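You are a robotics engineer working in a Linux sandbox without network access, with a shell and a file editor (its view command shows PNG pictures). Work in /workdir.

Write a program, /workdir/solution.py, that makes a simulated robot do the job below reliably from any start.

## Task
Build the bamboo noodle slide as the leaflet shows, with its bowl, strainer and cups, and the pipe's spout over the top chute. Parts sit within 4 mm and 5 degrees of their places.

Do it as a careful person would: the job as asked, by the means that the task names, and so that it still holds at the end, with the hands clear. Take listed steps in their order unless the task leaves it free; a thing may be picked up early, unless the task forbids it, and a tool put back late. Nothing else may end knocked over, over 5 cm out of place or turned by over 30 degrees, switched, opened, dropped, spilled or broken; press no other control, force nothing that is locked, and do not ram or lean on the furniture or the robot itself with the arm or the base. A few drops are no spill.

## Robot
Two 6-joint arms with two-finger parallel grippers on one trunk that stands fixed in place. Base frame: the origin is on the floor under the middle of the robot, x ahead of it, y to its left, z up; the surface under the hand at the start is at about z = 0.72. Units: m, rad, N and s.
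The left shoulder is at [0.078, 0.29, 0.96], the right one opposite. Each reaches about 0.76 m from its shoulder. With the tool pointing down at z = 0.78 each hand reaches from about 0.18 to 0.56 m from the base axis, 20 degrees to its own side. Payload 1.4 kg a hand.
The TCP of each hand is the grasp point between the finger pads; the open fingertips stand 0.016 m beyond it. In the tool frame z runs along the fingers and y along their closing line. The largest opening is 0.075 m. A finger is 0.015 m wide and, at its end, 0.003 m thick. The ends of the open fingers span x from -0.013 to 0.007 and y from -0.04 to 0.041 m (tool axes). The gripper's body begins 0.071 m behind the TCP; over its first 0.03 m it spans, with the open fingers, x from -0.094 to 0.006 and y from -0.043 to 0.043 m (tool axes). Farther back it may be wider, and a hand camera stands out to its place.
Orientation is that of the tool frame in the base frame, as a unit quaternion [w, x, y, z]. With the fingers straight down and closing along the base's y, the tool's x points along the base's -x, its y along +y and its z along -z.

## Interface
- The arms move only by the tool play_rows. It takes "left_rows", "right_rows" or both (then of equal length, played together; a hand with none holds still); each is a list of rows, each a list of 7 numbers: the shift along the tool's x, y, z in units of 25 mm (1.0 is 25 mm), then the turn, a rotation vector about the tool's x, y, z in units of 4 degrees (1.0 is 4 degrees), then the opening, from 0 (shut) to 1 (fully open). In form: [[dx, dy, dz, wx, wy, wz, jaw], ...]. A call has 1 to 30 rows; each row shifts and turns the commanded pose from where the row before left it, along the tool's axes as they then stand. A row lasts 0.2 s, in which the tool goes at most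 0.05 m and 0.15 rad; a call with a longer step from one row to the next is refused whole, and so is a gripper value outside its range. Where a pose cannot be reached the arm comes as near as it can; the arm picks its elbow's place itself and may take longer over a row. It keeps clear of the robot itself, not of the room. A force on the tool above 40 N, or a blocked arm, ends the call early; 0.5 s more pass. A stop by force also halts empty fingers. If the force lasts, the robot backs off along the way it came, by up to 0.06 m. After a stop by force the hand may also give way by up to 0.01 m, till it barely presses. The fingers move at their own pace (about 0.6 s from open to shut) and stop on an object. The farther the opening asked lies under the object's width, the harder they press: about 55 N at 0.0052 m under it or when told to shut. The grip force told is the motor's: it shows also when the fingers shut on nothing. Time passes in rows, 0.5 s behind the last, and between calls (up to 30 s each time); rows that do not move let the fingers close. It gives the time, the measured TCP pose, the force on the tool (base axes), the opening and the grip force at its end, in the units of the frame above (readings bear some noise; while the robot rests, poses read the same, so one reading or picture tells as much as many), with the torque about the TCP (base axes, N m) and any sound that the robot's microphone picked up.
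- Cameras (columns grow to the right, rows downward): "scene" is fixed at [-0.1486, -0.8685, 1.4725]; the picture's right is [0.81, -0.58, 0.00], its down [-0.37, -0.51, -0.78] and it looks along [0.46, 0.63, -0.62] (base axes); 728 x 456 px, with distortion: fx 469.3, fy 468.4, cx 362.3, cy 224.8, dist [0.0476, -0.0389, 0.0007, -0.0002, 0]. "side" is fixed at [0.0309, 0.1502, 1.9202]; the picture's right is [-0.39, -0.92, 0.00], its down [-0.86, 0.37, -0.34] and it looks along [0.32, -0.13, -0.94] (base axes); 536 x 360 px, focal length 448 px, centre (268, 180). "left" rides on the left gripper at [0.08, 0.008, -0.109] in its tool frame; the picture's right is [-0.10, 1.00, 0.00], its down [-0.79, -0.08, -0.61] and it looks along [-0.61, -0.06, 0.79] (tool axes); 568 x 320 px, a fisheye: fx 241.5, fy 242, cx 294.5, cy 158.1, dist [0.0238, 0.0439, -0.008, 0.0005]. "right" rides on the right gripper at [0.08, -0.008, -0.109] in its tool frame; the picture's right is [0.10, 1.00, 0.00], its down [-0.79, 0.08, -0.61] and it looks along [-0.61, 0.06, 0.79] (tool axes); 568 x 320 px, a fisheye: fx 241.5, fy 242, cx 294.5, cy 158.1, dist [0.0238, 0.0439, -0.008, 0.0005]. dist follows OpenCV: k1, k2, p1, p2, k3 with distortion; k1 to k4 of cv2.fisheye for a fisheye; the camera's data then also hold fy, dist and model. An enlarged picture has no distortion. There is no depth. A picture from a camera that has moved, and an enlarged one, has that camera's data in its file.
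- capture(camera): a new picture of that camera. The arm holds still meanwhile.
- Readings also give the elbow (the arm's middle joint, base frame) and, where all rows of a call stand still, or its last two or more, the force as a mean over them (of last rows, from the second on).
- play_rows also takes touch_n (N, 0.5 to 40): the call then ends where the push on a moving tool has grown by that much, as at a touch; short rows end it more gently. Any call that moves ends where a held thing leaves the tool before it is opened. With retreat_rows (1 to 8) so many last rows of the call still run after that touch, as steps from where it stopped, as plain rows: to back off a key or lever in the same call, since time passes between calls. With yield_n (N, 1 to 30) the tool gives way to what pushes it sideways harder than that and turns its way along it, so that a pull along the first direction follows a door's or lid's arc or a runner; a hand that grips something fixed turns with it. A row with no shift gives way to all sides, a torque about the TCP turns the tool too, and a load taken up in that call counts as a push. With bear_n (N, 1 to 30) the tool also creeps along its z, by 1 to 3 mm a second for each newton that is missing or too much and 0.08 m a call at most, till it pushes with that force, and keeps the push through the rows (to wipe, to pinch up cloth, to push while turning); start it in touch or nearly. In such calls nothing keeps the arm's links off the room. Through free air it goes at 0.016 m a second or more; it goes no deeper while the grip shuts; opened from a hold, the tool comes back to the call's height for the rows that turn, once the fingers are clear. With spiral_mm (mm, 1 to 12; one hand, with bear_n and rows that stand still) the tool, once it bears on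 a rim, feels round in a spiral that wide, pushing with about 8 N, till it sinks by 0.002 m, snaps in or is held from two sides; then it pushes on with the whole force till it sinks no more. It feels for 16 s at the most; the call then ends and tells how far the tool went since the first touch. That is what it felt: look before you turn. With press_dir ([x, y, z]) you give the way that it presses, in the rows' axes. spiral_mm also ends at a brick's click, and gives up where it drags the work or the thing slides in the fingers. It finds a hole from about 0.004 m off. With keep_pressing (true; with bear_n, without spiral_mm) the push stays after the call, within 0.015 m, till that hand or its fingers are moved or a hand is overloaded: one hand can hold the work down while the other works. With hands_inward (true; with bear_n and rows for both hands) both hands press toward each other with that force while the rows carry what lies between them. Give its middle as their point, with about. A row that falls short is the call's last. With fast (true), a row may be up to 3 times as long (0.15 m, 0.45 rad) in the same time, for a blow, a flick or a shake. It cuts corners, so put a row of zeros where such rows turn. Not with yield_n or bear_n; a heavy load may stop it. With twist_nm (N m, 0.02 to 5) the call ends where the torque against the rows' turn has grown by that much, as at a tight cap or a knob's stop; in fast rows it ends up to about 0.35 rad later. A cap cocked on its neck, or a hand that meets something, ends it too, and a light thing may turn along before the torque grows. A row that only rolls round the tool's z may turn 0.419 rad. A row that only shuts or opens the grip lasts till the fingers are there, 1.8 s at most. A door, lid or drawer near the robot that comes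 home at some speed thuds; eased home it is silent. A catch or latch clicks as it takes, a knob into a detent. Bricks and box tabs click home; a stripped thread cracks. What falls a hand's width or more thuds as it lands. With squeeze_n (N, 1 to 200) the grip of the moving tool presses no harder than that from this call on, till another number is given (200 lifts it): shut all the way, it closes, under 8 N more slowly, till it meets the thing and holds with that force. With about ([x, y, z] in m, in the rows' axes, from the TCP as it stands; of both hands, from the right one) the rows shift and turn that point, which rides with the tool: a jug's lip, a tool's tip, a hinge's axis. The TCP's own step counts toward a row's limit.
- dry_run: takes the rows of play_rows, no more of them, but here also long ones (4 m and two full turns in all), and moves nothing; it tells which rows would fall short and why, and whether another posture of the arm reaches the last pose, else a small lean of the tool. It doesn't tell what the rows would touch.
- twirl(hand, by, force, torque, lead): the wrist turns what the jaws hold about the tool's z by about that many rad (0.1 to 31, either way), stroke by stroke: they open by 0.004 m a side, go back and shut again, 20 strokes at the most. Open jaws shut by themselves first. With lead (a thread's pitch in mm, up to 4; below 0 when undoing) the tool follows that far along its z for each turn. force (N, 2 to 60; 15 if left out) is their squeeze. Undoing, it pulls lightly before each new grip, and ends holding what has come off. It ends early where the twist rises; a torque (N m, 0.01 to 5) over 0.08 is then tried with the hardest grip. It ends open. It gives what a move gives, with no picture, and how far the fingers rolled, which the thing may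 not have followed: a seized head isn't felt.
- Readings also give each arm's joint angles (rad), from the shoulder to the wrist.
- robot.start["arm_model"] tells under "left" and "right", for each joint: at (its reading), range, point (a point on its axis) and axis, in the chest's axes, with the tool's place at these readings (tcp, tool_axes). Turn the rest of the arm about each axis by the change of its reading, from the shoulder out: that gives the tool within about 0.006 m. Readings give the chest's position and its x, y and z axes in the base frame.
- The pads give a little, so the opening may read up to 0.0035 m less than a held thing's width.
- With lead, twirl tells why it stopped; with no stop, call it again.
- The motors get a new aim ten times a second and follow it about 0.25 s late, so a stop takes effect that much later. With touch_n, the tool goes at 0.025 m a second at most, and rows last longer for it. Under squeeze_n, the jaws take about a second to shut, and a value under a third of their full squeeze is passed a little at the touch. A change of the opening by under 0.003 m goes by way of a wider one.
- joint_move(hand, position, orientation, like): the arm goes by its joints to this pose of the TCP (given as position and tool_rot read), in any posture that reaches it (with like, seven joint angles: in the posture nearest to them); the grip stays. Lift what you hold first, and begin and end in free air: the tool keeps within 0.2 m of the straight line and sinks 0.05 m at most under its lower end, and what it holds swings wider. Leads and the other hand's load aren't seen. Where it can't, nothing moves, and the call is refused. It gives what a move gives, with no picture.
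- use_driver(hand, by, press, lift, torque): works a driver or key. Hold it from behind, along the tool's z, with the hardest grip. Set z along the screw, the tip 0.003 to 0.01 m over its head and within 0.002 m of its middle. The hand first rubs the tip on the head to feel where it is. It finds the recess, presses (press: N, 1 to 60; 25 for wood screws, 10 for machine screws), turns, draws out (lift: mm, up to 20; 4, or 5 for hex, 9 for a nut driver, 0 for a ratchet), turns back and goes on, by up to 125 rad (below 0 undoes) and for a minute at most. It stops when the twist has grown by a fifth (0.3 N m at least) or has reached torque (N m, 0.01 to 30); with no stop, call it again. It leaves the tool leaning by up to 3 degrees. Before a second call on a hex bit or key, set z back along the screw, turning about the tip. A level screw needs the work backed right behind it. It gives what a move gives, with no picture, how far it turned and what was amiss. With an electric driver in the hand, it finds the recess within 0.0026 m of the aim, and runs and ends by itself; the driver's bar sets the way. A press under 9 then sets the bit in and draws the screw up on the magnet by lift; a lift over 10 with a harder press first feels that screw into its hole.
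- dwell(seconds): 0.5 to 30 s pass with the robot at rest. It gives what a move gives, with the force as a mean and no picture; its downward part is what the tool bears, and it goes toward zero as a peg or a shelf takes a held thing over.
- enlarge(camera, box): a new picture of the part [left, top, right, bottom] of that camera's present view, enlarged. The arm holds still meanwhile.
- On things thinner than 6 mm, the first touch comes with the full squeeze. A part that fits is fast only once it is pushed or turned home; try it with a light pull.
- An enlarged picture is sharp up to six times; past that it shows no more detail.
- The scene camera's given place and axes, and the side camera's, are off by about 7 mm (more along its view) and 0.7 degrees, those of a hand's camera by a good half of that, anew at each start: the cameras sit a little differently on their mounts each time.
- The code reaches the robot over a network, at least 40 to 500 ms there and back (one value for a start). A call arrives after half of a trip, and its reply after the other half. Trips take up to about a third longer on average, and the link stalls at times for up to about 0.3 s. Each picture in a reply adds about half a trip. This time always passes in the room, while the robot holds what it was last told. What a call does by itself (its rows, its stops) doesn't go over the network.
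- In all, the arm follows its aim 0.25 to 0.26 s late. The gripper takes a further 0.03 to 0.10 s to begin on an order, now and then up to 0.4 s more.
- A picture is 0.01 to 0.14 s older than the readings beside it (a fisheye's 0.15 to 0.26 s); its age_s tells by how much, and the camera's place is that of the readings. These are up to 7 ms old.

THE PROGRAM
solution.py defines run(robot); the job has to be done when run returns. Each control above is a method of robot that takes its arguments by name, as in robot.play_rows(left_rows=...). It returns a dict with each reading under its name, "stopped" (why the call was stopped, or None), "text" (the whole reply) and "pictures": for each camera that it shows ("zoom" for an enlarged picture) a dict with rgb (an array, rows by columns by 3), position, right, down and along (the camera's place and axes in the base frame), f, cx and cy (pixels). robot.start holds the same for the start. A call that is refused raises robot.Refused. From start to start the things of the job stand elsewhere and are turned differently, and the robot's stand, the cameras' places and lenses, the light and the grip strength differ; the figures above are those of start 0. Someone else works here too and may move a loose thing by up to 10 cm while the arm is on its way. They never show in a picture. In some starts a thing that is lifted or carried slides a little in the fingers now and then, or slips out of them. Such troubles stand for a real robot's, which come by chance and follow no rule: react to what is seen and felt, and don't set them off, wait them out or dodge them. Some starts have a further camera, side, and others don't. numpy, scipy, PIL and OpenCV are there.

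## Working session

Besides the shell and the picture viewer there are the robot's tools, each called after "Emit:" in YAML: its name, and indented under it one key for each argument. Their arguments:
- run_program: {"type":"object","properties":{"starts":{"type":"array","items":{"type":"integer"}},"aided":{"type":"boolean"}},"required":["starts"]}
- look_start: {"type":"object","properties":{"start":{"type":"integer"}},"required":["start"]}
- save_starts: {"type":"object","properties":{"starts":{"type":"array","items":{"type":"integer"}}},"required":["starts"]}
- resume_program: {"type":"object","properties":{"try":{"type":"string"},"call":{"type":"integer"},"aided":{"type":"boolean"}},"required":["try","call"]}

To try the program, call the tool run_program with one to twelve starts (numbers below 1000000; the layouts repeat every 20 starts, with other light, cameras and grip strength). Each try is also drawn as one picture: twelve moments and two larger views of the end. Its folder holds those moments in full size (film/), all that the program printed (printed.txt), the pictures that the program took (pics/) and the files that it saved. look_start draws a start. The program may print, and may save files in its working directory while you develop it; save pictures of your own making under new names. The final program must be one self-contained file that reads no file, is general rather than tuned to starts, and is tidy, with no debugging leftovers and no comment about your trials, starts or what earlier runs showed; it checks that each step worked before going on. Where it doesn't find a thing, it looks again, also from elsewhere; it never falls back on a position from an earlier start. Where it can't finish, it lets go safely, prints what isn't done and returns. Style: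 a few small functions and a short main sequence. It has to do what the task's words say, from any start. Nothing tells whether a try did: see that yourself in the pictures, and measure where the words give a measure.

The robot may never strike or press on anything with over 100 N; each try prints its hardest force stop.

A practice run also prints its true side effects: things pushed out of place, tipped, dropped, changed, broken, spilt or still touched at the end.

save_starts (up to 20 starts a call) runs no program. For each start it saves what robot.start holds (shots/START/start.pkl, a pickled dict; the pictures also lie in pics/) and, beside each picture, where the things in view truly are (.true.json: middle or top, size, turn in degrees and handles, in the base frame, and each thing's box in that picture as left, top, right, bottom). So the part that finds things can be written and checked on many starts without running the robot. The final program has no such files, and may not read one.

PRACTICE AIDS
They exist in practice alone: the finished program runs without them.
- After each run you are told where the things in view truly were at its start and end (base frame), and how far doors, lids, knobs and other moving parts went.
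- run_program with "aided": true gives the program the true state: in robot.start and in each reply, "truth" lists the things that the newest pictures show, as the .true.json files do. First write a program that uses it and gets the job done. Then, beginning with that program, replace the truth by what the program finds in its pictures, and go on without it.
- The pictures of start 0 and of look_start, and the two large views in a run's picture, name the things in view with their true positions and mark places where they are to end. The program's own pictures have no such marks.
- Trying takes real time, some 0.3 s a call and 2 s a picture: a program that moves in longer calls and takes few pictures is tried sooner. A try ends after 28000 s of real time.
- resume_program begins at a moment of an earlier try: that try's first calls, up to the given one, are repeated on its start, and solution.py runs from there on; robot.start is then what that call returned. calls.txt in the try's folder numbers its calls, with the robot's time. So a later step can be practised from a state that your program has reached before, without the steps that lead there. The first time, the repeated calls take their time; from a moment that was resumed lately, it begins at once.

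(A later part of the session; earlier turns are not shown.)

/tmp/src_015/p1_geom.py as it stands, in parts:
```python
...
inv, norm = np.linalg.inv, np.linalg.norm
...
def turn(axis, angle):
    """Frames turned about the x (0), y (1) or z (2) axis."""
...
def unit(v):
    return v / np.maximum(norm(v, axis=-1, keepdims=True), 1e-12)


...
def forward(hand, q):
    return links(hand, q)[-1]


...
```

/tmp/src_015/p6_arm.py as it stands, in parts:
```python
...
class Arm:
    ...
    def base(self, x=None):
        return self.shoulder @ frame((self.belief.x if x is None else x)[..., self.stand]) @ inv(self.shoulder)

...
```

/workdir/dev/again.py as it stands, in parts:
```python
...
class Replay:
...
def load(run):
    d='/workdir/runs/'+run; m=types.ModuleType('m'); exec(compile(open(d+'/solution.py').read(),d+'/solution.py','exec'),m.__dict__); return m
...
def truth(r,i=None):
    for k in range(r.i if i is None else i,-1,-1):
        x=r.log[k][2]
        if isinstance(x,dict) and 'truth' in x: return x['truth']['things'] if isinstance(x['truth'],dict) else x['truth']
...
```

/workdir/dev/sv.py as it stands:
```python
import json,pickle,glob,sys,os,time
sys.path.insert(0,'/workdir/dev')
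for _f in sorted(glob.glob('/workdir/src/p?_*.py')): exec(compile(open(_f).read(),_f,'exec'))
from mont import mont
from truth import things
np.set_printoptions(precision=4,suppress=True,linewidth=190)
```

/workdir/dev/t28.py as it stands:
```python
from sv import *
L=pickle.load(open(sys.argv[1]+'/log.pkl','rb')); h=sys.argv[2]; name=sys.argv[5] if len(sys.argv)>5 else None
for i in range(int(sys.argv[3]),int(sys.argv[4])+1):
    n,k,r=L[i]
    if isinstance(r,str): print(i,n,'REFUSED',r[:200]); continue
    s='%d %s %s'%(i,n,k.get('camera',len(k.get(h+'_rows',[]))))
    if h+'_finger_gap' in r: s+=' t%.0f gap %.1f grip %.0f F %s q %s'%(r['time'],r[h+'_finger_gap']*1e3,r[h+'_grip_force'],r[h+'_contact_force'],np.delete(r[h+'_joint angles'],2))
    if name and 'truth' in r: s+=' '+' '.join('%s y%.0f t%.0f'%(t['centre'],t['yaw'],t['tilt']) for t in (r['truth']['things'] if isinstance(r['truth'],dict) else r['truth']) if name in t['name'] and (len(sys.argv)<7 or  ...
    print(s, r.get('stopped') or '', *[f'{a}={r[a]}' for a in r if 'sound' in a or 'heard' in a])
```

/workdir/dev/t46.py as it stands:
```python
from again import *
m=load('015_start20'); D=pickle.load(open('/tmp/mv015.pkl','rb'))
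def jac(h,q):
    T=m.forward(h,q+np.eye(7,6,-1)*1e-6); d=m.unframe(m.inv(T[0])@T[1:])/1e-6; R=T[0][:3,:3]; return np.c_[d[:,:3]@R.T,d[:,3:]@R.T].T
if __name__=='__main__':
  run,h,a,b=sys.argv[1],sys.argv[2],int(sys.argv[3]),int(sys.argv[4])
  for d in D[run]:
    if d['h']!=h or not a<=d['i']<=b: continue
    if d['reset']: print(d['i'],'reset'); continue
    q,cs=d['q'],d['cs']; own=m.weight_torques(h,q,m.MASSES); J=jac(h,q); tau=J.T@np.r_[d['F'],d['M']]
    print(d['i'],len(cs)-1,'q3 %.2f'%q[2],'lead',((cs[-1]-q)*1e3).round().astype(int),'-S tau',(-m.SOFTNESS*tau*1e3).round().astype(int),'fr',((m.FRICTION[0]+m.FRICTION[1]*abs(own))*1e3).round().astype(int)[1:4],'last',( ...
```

```bash
cd /workdir/dev; cat > t49.py <<'E'
"""per lowering: offsets along the slide direction / across, before and after; with the true offset"""
from t46 import *
B=sys.argv[1]; U=pickle.load(open('/tmp/ru%s.pkl'%B,'rb')); logs={}; rows=[]
NAME=dict(red='red',yellow='yellow',blue='tall',pipe='pipe',cup='cup',bowl='bowl',strainer='strainer',chute='chute')
for n,d in enumerate(U):
    if d['what']!='lowered': continue
    if d['run'] not in logs: logs.clear(); logs[d['run']]=Replay('/workdir/runs/'+d['run'],9999)
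    r=logs[d['run']]; p=U[n-1]; T=m.forward(d['h'],p['q']); J=jac(d['h'],p['q'])[:3]; Cz=J@(m.SOFTNESS*(J.T@m.Z)); u=m.unit(Cz[:2]); A=np.array([u,[-u[1],u[0]]])
    tr=truth(r,p['i']+1); base=[t for t in truth(r,0) if 'base' in t['name']][0]; yaw=np.radians(base['yaw'])
    if d['kind']=='chute': continue
    R=m.turn(2,yaw)[:2,:2]; c=[np.array(t['centre']) for t in tr if NAME[d['kind']] in t['name']]; t=''
    if c and d['kind']!='pipe':
        c=min(c,key=lambda c:m.norm(c-T[:3,3])); b=[x for x in tr if 'base' in x['name']]
        end=[np.array(t['centre']) for k in range(d['i'],min(d['i']+160,len(r.log)),6) for t in truth(r,k) if NAME[d['kind']] in t['name'] and t['tilt']<1.5 and m.norm(np.array(t['centre'])[:2]-c[:2])<.008 and .009<c[2]-t['centre'][2]]
        if end: t=A@(c-min(end,key=lambda e:e[2]))[:2]*1e3
    rows.append((d['run'][9:],d['i'],d['kind'],d['h'][0],A@R@p['mis'][:2],p['mis'][2],t,A@R@d['mis'][:2],d['mis'][2],np.degrees(np.arccos(-T[2,2])),m.norm(Cz[:2])/Cz[2]))
pickle.dump(rows,open('/tmp/low.pkl','wb'))
f=lambda v:'%5.1f %5.1f'%tuple(v) if len(v) else ' '*11
for r in rows:
    if r[8]>2 and r[2]!='strainer': print('%s %3d %-6s %s before %s z%.0f true %s after %s z%5.1f tilt %.0f slide %.1f'%(*r[:4],f(r[4]),r[5],f(r[6]),f(r[7]),*r[8:]))
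for ks in (('red','yellow','blue','pipe'),('cup',),('bowl',)):
  P=[r for r in rows if r[2] in ks]
  for lo,hi in (-9,-1.5),(-1.5,-.5),(-.5,.5),(.5,1.2),(1.2,1.8),(1.8,9):
    z=np.array([r[8] for r in P if lo<=r[4][0]<hi]); print(ks[0],lo,hi,len(z),'blocked',(z>9).sum(),'partly',((z>2)&(z<=9)).sum())
  E=np.array([r[6]-r[4] for r in P if len(r[6])]); print('true-est',E.mean(0),E.std(0))
E
python t49.py 015
```

```text
21 166 red    r before   1.6   0.9 z26 true   0.8   0.6 after   2.1   3.2 z 14.8 tilt 29 slide 0.5
21 269 yellow r before   2.2   0.3 z24 true   2.1   0.7 after  10.1   0.2 z 15.7 tilt 36 slide 0.7
21 283 yellow r before   1.5   1.5 z23 true   1.3   1.8 after   5.9   1.5 z 15.5 tilt 36 slide 0.7
26 258 yellow r before   0.1   2.0 z23 true   1.7   7.0 after   3.1   4.3 z 15.5 tilt 33 slide 0.4
26 270 yellow r before   1.1   0.8 z27 true             after   3.6   2.2 z 15.9 tilt 34 slide 0.4
26 282 yellow r before   1.7   0.7 z26 true             after   4.3   2.9 z 16.0 tilt 34 slide 0.4
26 298 yellow r before  -0.3   0.7 z23 true   2.9   7.0 after   2.6   2.3 z 15.4 tilt 34 slide 0.4
27 104 bowl   r before  -1.6   0.6 z12 true  -3.4   1.3 after  -3.9  -0.8 z  3.9 tilt 7 slide 0.5
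27 155 red    l before   1.4  -0.5 z28 true   1.4  -0.2 after   2.9  -0.8 z 13.1 tilt 38 slide 0.7
28 416 blue   r before   2.2   0.0 z25 true   1.3   0.5 after  10.3  -3.2 z  5.4 tilt 50 slide 0.4
29 158 red    r before   2.0   0.6 z24 true   0.7   0.7 after  12.5   0.7 z 16.3 tilt 42 slide 0.6
29 174 red    r before   1.9   0.9 z25 true   0.7   0.7 after  12.5   0.6 z 16.9 tilt 43 slide 0.6
29 190 red    r before   2.9   0.8 z26 true   2.1   0.8 after  14.0   0.3 z 17.0 tilt 43 slide 0.6
29 210 red    r before   2.1   0.4 z25 true   1.4   0.0 after  13.4  -0.1 z 16.1 tilt 43 slide 0.6
29 273 red    r before   1.1  -1.5 z25 true   0.9  -0.3 after   3.1  -3.4 z 14.1 tilt 32 slide 0.5
29 285 red    r before   1.8  -1.0 z25 true   0.6  -1.3 after   3.1  -1.0 z 13.7 tilt 31 slide 0.5
29 343 yellow r before   2.2   0.3 z26 true   0.4   0.9 after   5.5   1.7 z 15.6 tilt 56 slide 0.5
29 357 yellow r before   2.0   1.0 z25 true   0.4   0.9 after   5.0   2.3 z 15.3 tilt 58 slide 0.5
29 373 yellow r before   0.6  -0.1 z24 true   0.0   0.0 after   3.8   1.4 z 14.3 tilt 62 slide 0.5
29 385 yellow r before   1.2   0.9 z27 true   0.4   0.9 after   4.5   3.1 z 13.1 tilt 68 slide 0.5
29 415 yellow r before   1.5   0.9 z23 true             after   8.6  -0.2 z 14.5 tilt 41 slide 0.6
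29 430 yellow r before   2.3   0.9 z24 true  -1.0   2.0 after   7.8   0.6 z 16.1 tilt 46 slide 0.6
29 448 yellow r before   1.9  -0.1 z24 true   0.6   0.8 after  16.7  -0.5 z 16.0 tilt 53 slide 0.5
29 458 yellow r before   1.1   0.8 z28 true   0.6   0.8 after   4.7   0.4 z 14.0 tilt 52 slide 0.5
29 493 yellow r before   0.5  -0.4 z26 true  -0.8   0.6 after   6.7  -0.6 z 13.5 tilt 46 slide 0.6
29 507 yellow r before   2.4   0.5 z24 true   2.0   1.0 after  17.7   0.5 z 16.8 tilt 54 slide 0.5
29 522 yellow r before   2.0  -0.1 z23 true   0.6   0.8 after  17.4   0.0 z 17.1 tilt 54 slide 0.5
29 543 yellow r before   2.6  -0.0 z24 true   2.8   0.5 after  11.2  -1.2 z 15.2 tilt 54 slide 0.5
29 579 yellow l before  -0.5   1.8 z28 true  -0.9   1.8 after   2.2   1.1 z 11.5 tilt 47 slide 0.6
36  95 cup    l before  -1.5  -0.1 z10 true  -4.1   0.0 after  -1.6  -0.2 z  5.7 tilt 22 slide 0.7
36 110 cup    l before  -1.3  -0.8 z12 true  -2.9  -0.7 after  -2.0  -0.7 z  6.4 tilt 22 slide 0.7
36 187 red    r before  -0.4  -1.2 z29 true  -0.8  -2.1 after   1.8   0.4 z 12.4 tilt 39 slide 0.6
36 353 blue   l before  -0.0  -1.2 z22 true  -0.7  -1.2 after  10.9  -2.2 z 13.7 tilt 69 slide 0.4
38 132 bowl   r before  -2.1   0.2 z10 true  -2.0  -0.2 after  -3.8  -0.7 z  3.8 tilt 2 slide 0.6
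38 185 red    r before  -1.0  -1.0 z26 true  -0.5  -0.9 after   2.1  -0.7 z 15.2 tilt 30 slide 0.7
38 198 red    r before   2.2  -0.1 z25 true   2.2  -0.1 after  12.1  -0.0 z 17.4 tilt 31 slide 0.7
38 212 red    r before   2.0   1.6 z23 true   3.2   1.6 after  11.8   1.9 z 16.7 tilt 30 slide 0.7
38 225 red    r before   1.5   1.3 z23 true   1.9   1.2 after  11.3   1.3 z 16.0 tilt 31 slide 0.7
38 260 red    l before   1.8  -0.8 z26 true  -2.2  -0.3 after   4.5  -0.5 z  9.9 tilt 50 slide 0.7
38 350 yellow r before   0.4   0.9 z22 true  -0.8   1.2 after   3.6   0.8 z 12.8 tilt 47 slide 0.6
38 362 yellow r before   1.3   1.4 z29 true   0.4   2.0 after   5.8   1.2 z 13.4 tilt 52 slide 0.5
38 374 yellow r before   1.7   0.4 z28 true   1.2   0.8 after  11.0   1.6 z 15.0 tilt 59 slide 0.5
38 386 yellow r before   1.4  -1.3 z28 true   0.8  -1.1 after  22.8  -6.9 z 28.7 tilt 68 slide 0.5
38 447 yellow r before   1.2   1.3 z25 true   0.4   0.9 after   2.8   0.3 z 13.3 tilt 45 slide 0.6
43 267 yellow r before   0.4  -1.3 z28 true  -0.3  -0.9 after   2.3  -1.8 z 14.2 tilt 45 slide 0.6
43 355 blue   r before  -0.7  -1.8 z23 true   0.1  -2.2 after   3.2  -2.6 z 14.0 tilt 73 slide 0.2
54 193 red    r before   1.0   0.3 z25 true   4.1  -3.5 after   3.3  -2.6 z 13.8 tilt 60 slide 0.7
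54 209 red    r before   0.8   0.2 z24 true   4.9  -4.0 after   2.2  -3.7 z 11.9 tilt 66 slide 0.7
54 221 red    r before   1.9  -0.1 z26 true   4.2  -2.9 after  11.6  -2.1 z 15.7 tilt 73 slide 0.6
54 233 red    r before   1.2  -0.3 z25 true   0.9  -0.4 after   8.5  -4.0 z 15.4 tilt 73 slide 0.6
54 269 red    r before   0.8   0.5 z28 true  -0.9   0.3 after   2.4  -2.5 z 13.4 tilt 60 slide 0.7
54 281 red    r before   2.1   0.3 z25 true   1.3   0.6 after  11.3  -2.5 z 15.9 tilt 61 slide 0.7
54 293 red    r before   1.7   0.8 z25 true   0.3   0.9 after   3.6  -2.0 z 13.9 tilt 62 slide 0.7
54 305 red    r before   1.5   0.7 z25 true   0.3   0.9 after   9.8  -1.8 z 15.9 tilt 63 slide 0.7
red -9 -1.5 7 blocked 0 partly 0
red -1.5 -0.5 15 blocked 3 partly 0
red -0.5 0.5 36 blocked 6 partly 0
red 0.5 1.2 22 blocked 10 partly 0
red 1.2 1.8 15 blocked 12 partly 0
red 1.8 9 21 blocked 18 partly 1
true-est [-0.3072 -0.0555] [1.1207 1.1718]
cup -9 -1.5 2 blocked 0 partly 1
cup -1.5 -0.5 10 blocked 0 partly 1
cup -0.5 0.5 6 blocked 0 partly 0
cup 0.5 1.2 2 blocked 0 partly 0
cup 1.2 1.8 2 blocked 0 partly 0
cup 1.8 9 0 blocked 0 partly 0
true-est [-0.2627  0.1387] [1.1658 0.9457]
bowl -9 -1.5 2 blocked 0 partly 2
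bowl -1.5 -0.5 4 blocked 0 partly 0
bowl -0.5 0.5 3 blocked 0 partly 0
bowl 0.5 1.2 1 blocked 0 partly 0
bowl 1.2 1.8 0 blocked 0 partly 0
bowl 1.8 9 0 blocked 0 partly 0
true-est [0.0726 0.2053] [0.91   0.6206]
```

```bash
cd /workdir/runs; n(){ grep -v "xx" $1/notes.txt | awk -v a=$2 -v b=$3 '$1>=a && $1<=b' | cut -c1-170; }; n 015_start27 189 214; echo; n 015_start27 382 438; cd ../dev; python t28.py ../runs/015_start27 left 196 212 chute "t['centre'][1]<.33" | cut -c1-330
```

```text
189 364s    see left hand 0.59
189 364s    see right hand 0.83
189 364s    see scene base 0.70
189 364s    see side base 0.70
189 364s    see left base 0.60
189 364s    see right base 0.76
189 364s move chute left 2.16 [-30.6 0.2 46.6 | 4.8 138.8 10.2] True
193 380s    see left chute 0.74
195 384s    see left chute 0.66
196 386s at grasp [1.8 -0.2 -0.8 | -0.1 0.1 -0.1]
197 387s gap 0.0445
199 391s SETBACK the left arm was stopped: stopped in row 10 (left hand): the held thing left the tool; the commanded pose is now the measured one
206 396s    see left hand 0.68
206 396s    see right hand 0.86
206 396s    see scene base 0.70
206 396s    see side base 0.69
206 396s    see left base 0.45
206 396s    see right base 0.53
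206 396s sought 0 chute [0.547 0.271 0.72 ]
206 396s move chute left 2.12 [-38.3 0.3 46.7 | 6.1 146.2 15.4] True
209 405s    see left chute 0.27
209 405s    see left chute 0.26
209 405s SETBACK the chute is not where it was
213 405s    see left hand 0.72
213 405s    see right hand 0.86
213 405s    see scene base 0.70
213 405s    see side base 0.68
213 405s    see left base 0.41
213 405s    see right base 0.50
213 405s stock 0 bowl 0.309
213 405s sought 0 chute [0.551 0.271 0.72 ]
213 405s move chute left 2.28 [-41.2 0.4 46.6 | 6.6 149.7 18.6] True

382 691s    see left hand 0.89
382 691s    see right
382 691s    see scene base 0.69
382 691s    see side base 0.54
382 691s    see left base 0.51
382 691s    see right base 0.41
382 691s sought 1 chute [0.547 0.272 0.72 ]
382 691s move blue right 2.09 [-2.8 2.2 138.9 | 44.7 129.9 -18.1] True
385 702s    see right blue 0.67
387 706s    see right blue 0.64
388 708s at grasp [2.8 0.2 -0.6 | 0.1 0.4 0.1]
389 709s gap 0.0227
391 712s in hand blue 11 0.384 0.46
391 712s    see right blue 0.52
391 712s slid [-4.6 -0.3 -1.3 | -1.3 -0.3 -2.8]
393 719s in hand blue 41 0.372 0.372
393 719s    see right base 0.58 blue 0.75 blue 0.41
393 719s slid [-0.5 -0.6 2.1 | -3.5 0.6 -3.6]
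395 723s    see right base 0.71 blue 0.68 blue 0.28
395 723s SETBACK the blue or the base does not show where it should be
400 734s in hand blue 9 0.457 0.491
400 734s    see right blue 0.53
400 734s slid [1.1 -0.5 -2.1 | -1.3 0.4 -1.2]
402 738s    see right blue 0.45
403 741s set blue [8.2 -14.4 20.3 | -2.9 -1.5 0.0] [-0.8 -2.2 11.3]
406 745s    see right blue 0.78
406 745s released blue [-0.8 0.4 1.0 | -0.1 0.0 -0.0]
410 745s    see left hand 0.72
410 745s    see right
410 745s    see scene base 0.73
410 745s    see side base 0.61
410 745s    see left base 0.44
410 745s    see right
410 745s stock 0 chute 0.27
410 745s stock 0 yellow 0.302
410 745s move blue right 2.6 [-5.1 4.4 143.5 | 47.2 127.7 -19.7] True
413 754s    see right blue 0.80
415 757s    see right blue 0.72
416 759s at grasp [2.6 1.8 0.8 | -0.3 0.2 0.5]
417 760s gap 0.0227
419 763s in hand blue 1 0.751 0.751
419 763s    see right blue 0.75
419 763s slid [-0.8 1.3 -0.2 | -0.3 0.4 0.2]
422 771s in hand blue 1 0.737 0.737
422 771s    see right blue 0.75 blue 0.74
423 771s    see scene base 0.64 yellow 0.70 yellow 0.65 blue 0.48
423 771s slid [0.3 -0.0 -0.6 | -0.1 -0.4 0.1]
425 775s    see right base 0.70 blue 0.76 blue 0.57
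425 775s ran up blue [-0.8 -1.2 25.1 | -0.2 -0.1 0.0]
426 779s lowered blue [-1.0 -0.3 -1.3 | -0.2 -0.1 0.0] [2.7 0.  4.8]
427 779s    see right base 0.69 yellow 0.71 blue 0.74 blue 0.66
427 779s seen down blue [-0.9 0.4 -1.2 | -0.1 -0.1 0.0]
430 783s    see right base 0.80 yellow 0.78 blue 0.70 blue 0.61
430 783s released blue [0.1 -0.2 -1.7 | -1.1 -1.1 -0.0]
434 783s    see left hand 0.74
434 783s    see right
434 783s    see scene base 0.73
434 783s    see side base 0.55
434 783s    see left base 0.45
434 783s    see right base 0.77
434 783s stock 0 chute 0.347
434 783s stock 0 yellow 0.104
434 783s sought 0 yellow [ 0.24  -0.002  0.732]
434 783s SETBACK no hand can bring a yellow post
438 783s    see left hand 0.89
438 783s    see right
438 783s    see scene base 0.68
438 783s    see side base 0.55
438 783s    see left base 0.44
438 783s    see right base 0.68
438 783s stock 0 chute 0.31
438 783s stock 0 yellow 0.34
438 783s SETBACK no hand can bring a yellow post
196 play_rows 7 t386 gap 61.6 grip 0 F [-5.2, 0.0, 1.8] q [ 0.199  0.653  2.047 -0.272  1.754  0.03 ] [0.505, 0.158, 0.748] y178 t0 [0.549, 0.235, 0.748] y-5 t0 
197 play_rows 1 t387 gap 44.5 grip 56 F [-4.8, 0.8, 2.6] q [ 0.197  0.656  2.042 -0.272  1.749  0.03 ] [0.505, 0.158, 0.748] y178 t0 [0.55, 0.234, 0.749] y-5 t1 
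198 play_rows 11 t390 gap 0.0 grip 43 F [0.1, -0.2, 0.6] q [ 0.199  0.543  2.025 -0.155  1.751  0.03 ] [0.505, 0.158, 0.748] y178 t0 [0.548, 0.28, 0.74] y1 t82 stopped in row 10 (left hand): the held thing left the tool; the commanded pose is now the measured one
199 joint_move 0 t391 gap 0.0 grip 42 F [0.3, -0.7, 0.6] q [ 0.199  0.543  2.025 -0.157  1.749  0.03 ] [0.505, 0.158, 0.748] y178 t0 [0.548, 0.28, 0.74] y1 t82 
200 play_rows 1 t392 gap 0.0 grip 43 F [0.0, -0.4, -0.2] q [ 0.199  0.543  2.025 -0.157  1.749  0.03 ] [0.505, 0.158, 0.748] y178 t0 [0.548, 0.28, 0.74] y1 t82 
201 play_rows 1 t393 gap 17.9 grip 0 F [0.0, -0.1, 0.1] q [ 0.199  0.543  2.025 -0.157  1.749  0.03 ] [0.505, 0.158, 0.748] y178 t0 [0.548, 0.28, 0.74] y1 t82 
202 play_rows 11 t396 gap 17.9 grip 0 F [5.1, 0.1, -2.2] q [ 0.232  0.295  2.166 -0.051  1.768  0.056] [0.505, 0.158, 0.748] y178 t0 [0.548, 0.28, 0.74] y1 t82 
203 capture scene [0.505, 0.158, 0.748] y178 t0 [0.548, 0.28, 0.74] y1 t82 
204 capture side [0.505, 0.158, 0.748] y178 t0 [0.548, 0.28, 0.74] y1 t82 
205 capture left [0.505, 0.158, 0.748] y178 t0 [0.548, 0.28, 0.74] y1 t82 
206 capture right [0.505, 0.158, 0.748] y178 t0 [0.548, 0.28, 0.74] y1 t82 
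207 joint_move 0 t403 gap 17.9 grip 0 F [3.0, 0.2, -2.6] q [ 0.234  0.291  2.171 -0.051  1.77   0.058] [0.505, 0.158, 0.748] y178 t0 [0.548, 0.28, 0.74] y1 t82 
208 play_rows 7 t405 gap 60.8 grip 0 F [-4.7, 1.6, 0.5] q [0.216 0.443 2.04  0.122 1.89  0.154] [0.505, 0.158, 0.748] y178 t0 [0.548, 0.28, 0.74] y1 t82 
209 capture left [0.505, 0.158, 0.748] y178 t0 [0.548, 0.28, 0.74] y1 t82 
210 capture scene [0.505, 0.158, 0.748] y178 t0 [0.548, 0.28, 0.74] y1 t82 
211 capture side [0.505, 0.158, 0.748] y178 t0 [0.548, 0.28, 0.74] y1 t82 
212 capture left [0.505, 0.158, 0.748] y178 t0 [0.548, 0.28, 0.74] y1 t82 
```

View /workdir/runs/015_start27/film.png

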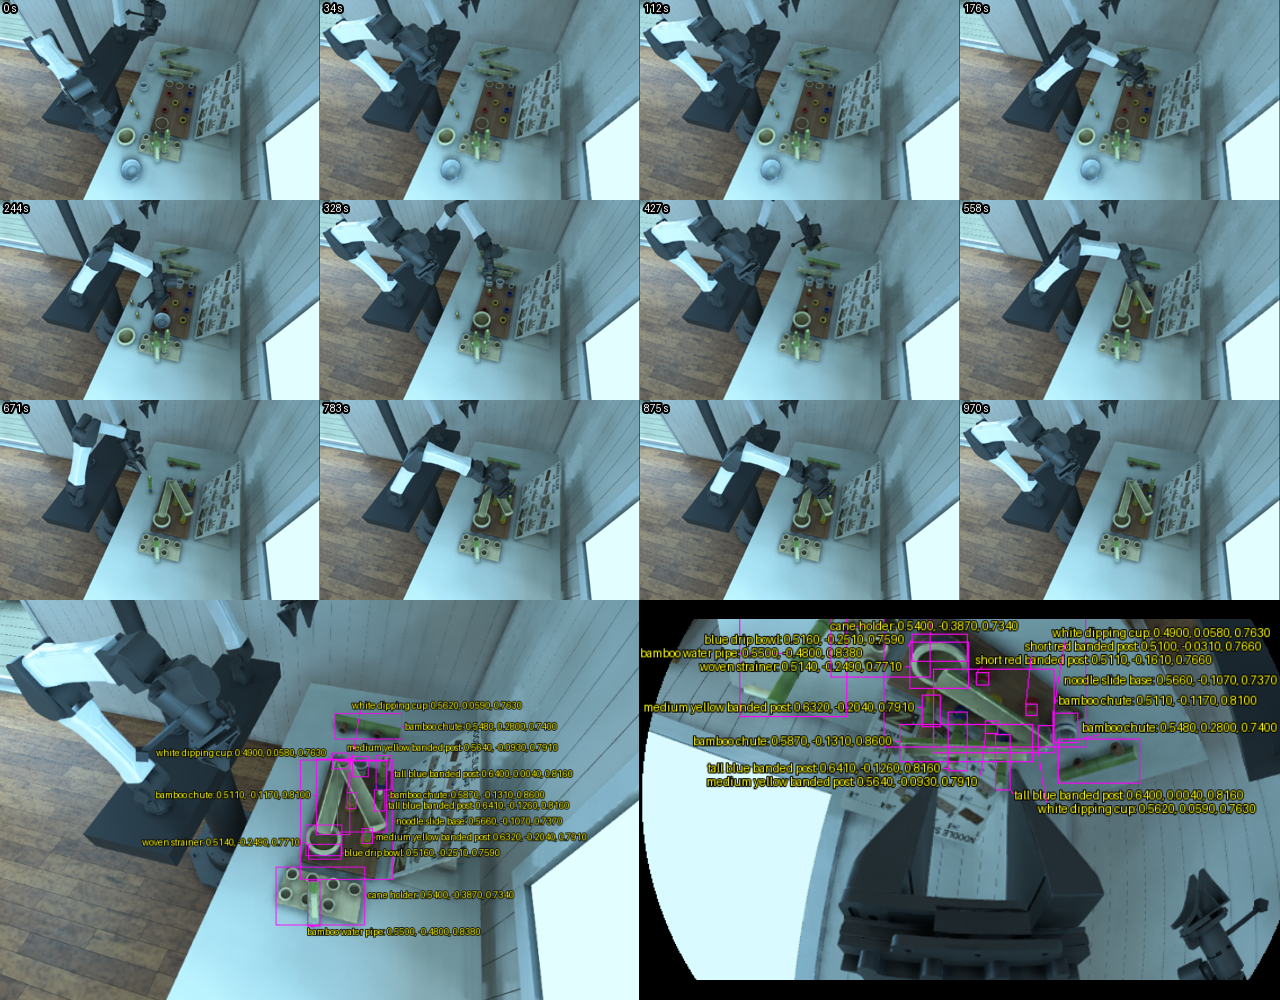

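```bash
cd /workdir/runs; for d in 015_* 014_* 013_*; do echo "== $d: $(awk '$3=="move"{first=1} $3=="in"{k=$5; n=$6; s=$8} $3=="slid"{gsub(/[\[\]]/,""); t=sqrt($4*$4+$5*$5+$6*$6); r=sqrt($8*$8+$9*$9+$10*$10); if((first&&(t>5||r>5))||(!first&&(t>2||r>2.5))) printf "%s:%s%s(%.1fmm %.1fdeg n%s %.2f) ",$1,k,first?"*":"",t,r,n,s; first=0}' $d/notes.txt)"; done; cd ../dev;  python t28.py ../runs/015_start27 right 386 406 tall "t['centre'][0]<.6 or t['centre'][2]>.82" | cut -c1-250
```

```text
== 015_start20: 85:cup*(6.0mm 3.9deg n41 0.43) 110:bowl*(0.2mm 5.8deg n2 0.63) 366:chute(3.7mm 0.5deg n1 0.78) 
== 015_start21: 103:bowl*(0.8mm 6.5deg n9 0.49) 156:red*(6.8mm 4.7deg n5 0.58) 428:yellow(0.4mm 5.8deg n6 0.56) 577:chute*(4.0mm 12.6deg n2 0.63) 
== 015_start26: 90:cup(2.0mm 2.6deg n4 0.59) 113:bowl*(1.2mm 7.1deg n1 0.68) 169:red*(2.8mm 6.6deg n5 0.57) 172:red(0.7mm 4.2deg n10 0.46) 246:yellow*(3.1mm 11.5deg n4 0.58) 265:yellow(3.1mm 2.5deg n41 0.44) 277:yellow(2.5mm 5.9deg n10 0.47) 385:chute(2.7mm 0.6deg n1 0.85) 413:blue(3.4mm 3.5deg n1 0.66) 505:pipe(0.4mm 4.1deg n1 0.70) 
== 015_start27: 86:bowl*(8.2mm 2.4deg n3 0.64) 393:blue(2.2mm 5.1deg n41 0.37) 400:blue(2.4mm 1.8deg n9 0.49) 
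== 015_start28: 62:cup(3.9mm 7.0deg n41 0.41) 123:cup*(6.4mm 2.9deg n16 0.45) 125:cup(2.5mm 2.4deg n6 0.55) 150:bowl*(0.5mm 7.2deg n3 0.60) 203:red*(2.0mm 9.5deg n4 0.60) 206:red(2.5mm 6.0deg n10 0.48) 460:blue(3.4mm 1.1deg n1 0.66) 590:pipe(2.4mm 1.5deg n2 0.62) 
== 015_start29: 39:cup(2.4mm 3.1deg n11 0.46) 93:bowl*(4.1mm 6.0deg n2 0.72) 219:red(3.6mm 2.8deg n8 0.51) 
== 015_start36: 132:bowl(2.1mm 2.0deg n9 0.50) 415:chute*(5.6mm 0.3deg n1 0.66) 455:pipe(2.7mm 2.4deg n7 0.54) 498:pipe(0.9mm 3.6deg n3 0.60) 
== 015_start38: 115:bowl*(1.7mm 13.8deg n1 0.65) 178:red*(0.9mm 5.2deg n6 0.57) 255:red(2.0mm 3.2deg n8 0.51) 469:chute(1.7mm 5.2deg n41 0.42) 
== 015_start43: 62:cup(2.3mm 2.0deg n3 0.60) 109:bowl*(0.8mm 5.2deg n6 0.55) 262:yellow(2.1mm 0.5deg n1 0.65) 381:blue(2.5mm 1.8deg n5 0.56) 466:pipe(0.4mm 2.9deg n1 0.69) 
== 015_start54: 89:bowl*(1.2mm 7.5deg n1 0.69) 115:strainer*(1.7mm 5.0deg n1 0.73) 473:blue(2.1mm 0.9deg n1 0.68) 504:blue(2.5mm 0.9deg n4 0.59) 605:pipe(1.0mm 6.5deg n4 0.60) 
== 014_start23: 
== 014_start24: 81:bowl*(8.2mm 19.3deg n3 0.66) 83:bowl(1.6mm 2.6deg n4 0.58) 315:blue(2.3mm 1.4deg n3 0.62) 
== 014_start34: 80:bowl*(0.9mm 7.8deg n4 0.58) 82:bowl(4.6mm 5.2deg n2 0.63) 173:yellow*(3.6mm 8.8deg n2 0.62) 
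== 014_start35: 191:chute*(5.9mm 8.0deg n10 0.47) 193:chute(8.1mm 4.4deg n9 0.49) 
== 013_start2: 86:bowl*(0.7mm 12.5deg n10 0.47) 89:bowl(2.4mm 4.6deg n4 0.58) 249:chute(2.2mm 0.9deg n1 0.69) 313:blue(2.3mm 3.5deg n4 0.59) 338:chute*(3.1mm 12.2deg n1 0.68) 383:pipe(0.6mm 3.8deg n1 0.67) 
== 013_start3: 38:cup(3.2mm 2.1deg n8 0.50) 83:bowl*(1.2mm 6.0deg n3 0.61) 385:blue(1.0mm 5.6deg n7 0.54) 
386 play_rows 13 t706 gap 38.6 grip 0 F [1.0, -0.7, 3.1] q [ 0.447  0.494  1.71   0.775  0.836 -1.243] [0.38, -0.028, 0.798] y-41 t0 
387 capture right [0.38, -0.028, 0.798] y-41 t0 
388 play_rows 7 t708 gap 38.6 grip 0 F [0.2, -1.0, 2.1] q [ 0.497  0.52   1.759  0.646  0.859 -1.169] [0.38, -0.028, 0.798] y-41 t0 
389 play_rows 1 t709 gap 22.7 grip 56 F [1.4, -0.7, 2.7] q [ 0.499  0.52   1.759  0.642  0.859 -1.168] [0.378, -0.028, 0.798] y-42 t1 
390 play_rows 11 t712 gap 22.4 grip 56 F [-0.4, 0.4, -3.8] q [ 0.496  0.459  1.677  0.782  0.859 -1.169] [0.378, -0.027, 0.822] y-46 t0 
391 capture right [0.378, -0.027, 0.822] y-46 t0 
392 play_rows 28 t719 gap 22.4 grip 56 F [-0.3, -0.8, 2.1] q [ 0.237  0.956  0.808  0.675  1.353 -0.279] [0.648, -0.13, 0.846] y-112 t1 
393 capture right [0.648, -0.13, 0.846] y-112 t1 
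394 play_rows 12 t723 gap 22.4 grip 56 F [0.8, 1.1, 2.1] q [ 0.253  0.909  0.984  0.538  1.405 -0.206] [0.641, -0.127, 0.823] y-117 t0 
395 capture right [0.641, -0.127, 0.823] y-117 t0 
396 play_rows 1 t724 gap 22.4 grip 56 F [2.1, 0.4, 2.0] q [ 0.253  0.909  0.984  0.538  1.405 -0.206] [0.641, -0.127, 0.823] y-117 t0 
397 play_rows 9 t726 gap 22.4 grip 56 F [-3.3, -0.3, -2.9] q [ 0.253  0.918  0.902  0.625  1.405 -0.206] [0.638, -0.128, 0.837] y-117 t1 
398 play_rows 30 t734 gap 22.4 grip 56 F [0.2, -0.3, 1.8] q [ 0.764  0.407  1.78   0.539  0.977 -0.86 ] [0.317, 0.05, 0.817] y-46 t1 
399 play_rows 2 t734 gap 22.4 grip 56 F [0.5, -0.9, 1.2] q [ 0.768  0.407  1.791  0.527  0.974 -0.873] [0.316, 0.052, 0.815] y-45 t1 
400 capture right [0.316, 0.052, 0.815] y-45 t1 
401 play_rows 12 t738 gap 22.4 grip 56 F [-0.7, -1.1, 5.8] q [ 0.771  0.417  1.866  0.401  0.977 -0.812] [0.312, 0.054, 0.798] y-47 t2 
402 capture right [0.312, 0.054, 0.798] y-47 t2 
403 play_rows 10 t741 gap 22.4 grip 56 F [-0.8, -2.2, 11.3] q [ 0.771  0.422  1.894  0.318  0.941 -0.805] [0.312, 0.06, 0.798] y-46 t5 
404 play_rows 1 t742 gap 39.2 grip 0 F [0.5, 0.0, 1.6] q [ 0.77   0.463  1.92   0.304  0.981 -0.819] [0.315, 0.051, 0.798] y-47 t2 
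405 play_rows 11 t745 gap 39.2 grip 0 F [-1.1, 1.4, -3.2] q [ 0.665  0.311  1.916  0.525  0.932 -0.935] [0.313, 0.052, 0.798] y-47 t0 
406 capture right [0.313, 0.052, 0.798] y-47 t0 
```

```bash
cd /workdir/runs; n(){ cat $1/notes.txt | awk -v a=$2 -v b=$3 '$1>=a && $1<=b' | cut -c1-150; }; n 015_start21 311 345 | grep -v "see . hand"; cd ../dev; python t28.py ../runs/015_start21 right 316 345 yellow "t['centre'][1]>-.3 or t['centre'][2]>.8" | grep -v -E "capture|enlarge" | cut -c1-250
```

```text
311 654s    see left hand 0.81
311 654s    see right
311 654s    see scene base 0.50
311 654s    see side base 0.51
311 654s    see left base 0.35
311 654s    see right base 0.75
311 654s stock 0 cup 0.391
311 654s move yellow right 2.03 [-4.9 -0.0 87.0 | 0.0 150.2 0.0] True
314 663s    see right yellow 0.66
316 666s    see right yellow 0.71
318 670s    see right yellow 0.64
319 672s at grasp [0.3 1.2 1.2 | -0.3 0.0 -0.2]
320 674s gap 0.0227
322 677s in hand yellow 1 0.669 0.669
322 677s    see right yellow 0.67
322 677s slid [0.3 1.0 0.2 | -0.3 -0.0 -0.7]
324 682s in hand yellow 2 0.625 0.625
324 682s    see right base 0.74 yellow 0.72 yellow 0.64
324 682s slid [-0.1 0.2 0.2 | 0.2 -0.1 -0.6]
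326 685s    see right base 0.54 yellow 0.80 red 0.60 yellow 0.62
327 685s    see scene base 0.70 yellow 0.69
328 685s    see left base 0.54 yellow 0.69 red 0.69 red 0.62 yellow 0.64
328 685s ran up yellow [-1.9 0.2 26.1 | 0.0 0.4 0.0]
329 690s lowered yellow [-0.7 0.1 -0.7 | -0.1 0.1 0.0] [-0.2 -0.2  3.1]
330 690s    see right base 0.61 yellow 0.77 red 0.63 yellow 0.21
330 690s seen down yellow [-0.5 0.5 -0.5 | -0.0 0.1 0.0]
332 694s in hand yellow 1 0.646 0.646
332 694s    see right base 0.67 yellow 0.72 yellow 0.64
332 694s slid [-0.1 0.0 0.1 | 0.2 0.0 -0.2]
334 697s    see right base 0.60 yellow 0.72 red 0.60 yellow 0.64
335 697s    see scene base 0.70 yellow 0.71
335 697s ran up yellow [-3.1 0.1 27.5 | -0.0 0.4 -0.0]
337 701s    see right base 0.56 yellow 0.83 red 0.60 yellow 0.64
337 701s ran up yellow [-2.3 1.0 25.0 | 0.4 0.1 -0.0]
339 705s    see right base 0.54 yellow 0.81 red 0.65 yellow 0.64
339 705s ran up yellow [-1.8 -0.0 23.8 | 0.0 -0.1 -0.0]
340 708s lowered yellow [-0.8 0.0 -0.5 | -0.1 -0.4 0.0] [0.3 0.6 4.6]
341 708s    see right base 0.57 yellow 0.80 red 0.62 yellow 0.29
341 708s seen down yellow [-0.2 -0.0 -0.5 | -0.1 -0.5 0.0]
343 712s in hand yellow 1 0.666 0.666
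343 712s    see right base 0.67 yellow 0.77 yellow 0.67
343 712s slid [-0.0 0.0 0.1 | 0.0 -0.0 -0.0]
345 715s    see right base 0.57 yellow 0.71 red 0.65 yellow 0.64
317 play_rows 11 t670 gap 38.6 grip 0 F [-4.1, 0.5, 0.8] q [-0.101  0.476  1.838  0.337  1.55   0.003] [0.564, -0.188, 0.791] y-141 t0 
319 play_rows 7 t672 gap 38.6 grip 0 F [-5.6, 0.8, -0.1] q [-0.101  0.571  1.801  0.284  1.541 -0.005] [0.564, -0.188, 0.791] y-141 t0 
320 play_rows 1 t674 gap 22.7 grip 58 F [-6.7, 1.4, 0.4] q [-0.099  0.571  1.799  0.284  1.541 -0.007] [0.564, -0.188, 0.791] y-141 t0 
321 play_rows 11 t677 gap 22.7 grip 58 F [-0.3, 0.1, -4.0] q [-0.099  0.501  1.73   0.428  1.543 -0.005] [0.51, -0.341, 0.826] y-91 t0 [0.564, -0.188, 0.791] y-141 t0 
323 play_rows 19 t682 gap 22.7 grip 58 F [-6.1, -5.0, -0.4] q [0.532 0.747 1.283 0.773 1.943 0.813] [0.505, -0.073, 0.831] y-106 t0 [0.564, -0.188, 0.791] y-141 t0 
325 play_rows 11 t685 gap 22.7 grip 58 F [1.0, 1.7, 1.4] q [0.531 0.756 1.323 0.728 1.939 0.824] [0.503, -0.071, 0.817] y-106 t0 [0.564, -0.188, 0.791] y-141 t0 
329 play_rows 14 t690 gap 22.7 grip 58 F [-0.2, -0.2, 3.1] q [0.532 0.794 1.367 0.651 1.944 0.826] [0.503, -0.073, 0.791] y-106 t0 [0.564, -0.188, 0.791] y-141 t0 
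331 play_rows 11 t694 gap 22.7 grip 58 F [-1.4, -1.9, -3.3] q [0.532 0.752 1.292 0.768 1.944 0.824] [0.503, -0.073, 0.825] y-106 t0 [0.564, -0.188, 0.791] y-141 t0 
333 play_rows 11 t697 gap 22.7 grip 58 F [0.3, 1.0, 1.6] q [0.534 0.757 1.312 0.74  1.948 0.845] [0.503, -0.07, 0.819] y-107 t1 [0.564, -0.188, 0.791] y-141 t0 
336 play_rows 11 t701 gap 22.7 grip 58 F [-0.2, 1.1, 1.9] q [0.536 0.759 1.325 0.723 1.957 0.84 ] [0.504, -0.071, 0.816] y-107 t1 [0.564, -0.188, 0.791] y-141 t0 
338 play_rows 12 t705 gap 22.7 grip 58 F [0.2, 0.3, 1.6] q [0.536 0.764 1.319 0.731 1.955 0.841] [0.503, -0.071, 0.815] y-107 t0 [0.564, -0.188, 0.791] y-141 t0 
340 play_rows 13 t708 gap 22.7 grip 58 F [0.3, 0.6, 4.6] q [0.538 0.801 1.354 0.665 1.96  0.843] [0.503, -0.072, 0.791] y-107 t0 [0.564, -0.188, 0.791] y-141 t0 
342 play_rows 11 t712 gap 22.7 grip 58 F [-1.1, -0.7, -3.1] q [0.538 0.761 1.276 0.784 1.958 0.841] [0.504, -0.072, 0.826] y-107 t0 [0.564, -0.188, 0.791] y-141 t0 
344 play_rows 11 t715 gap 22.7 grip 58 F [0.2, 1.5, 1.9] q [0.538 0.764 1.307 0.742 1.953 0.85 ] [0.503, -0.069, 0.818] y-107 t1 [0.564, -0.188, 0.791] y-141 t0 
```

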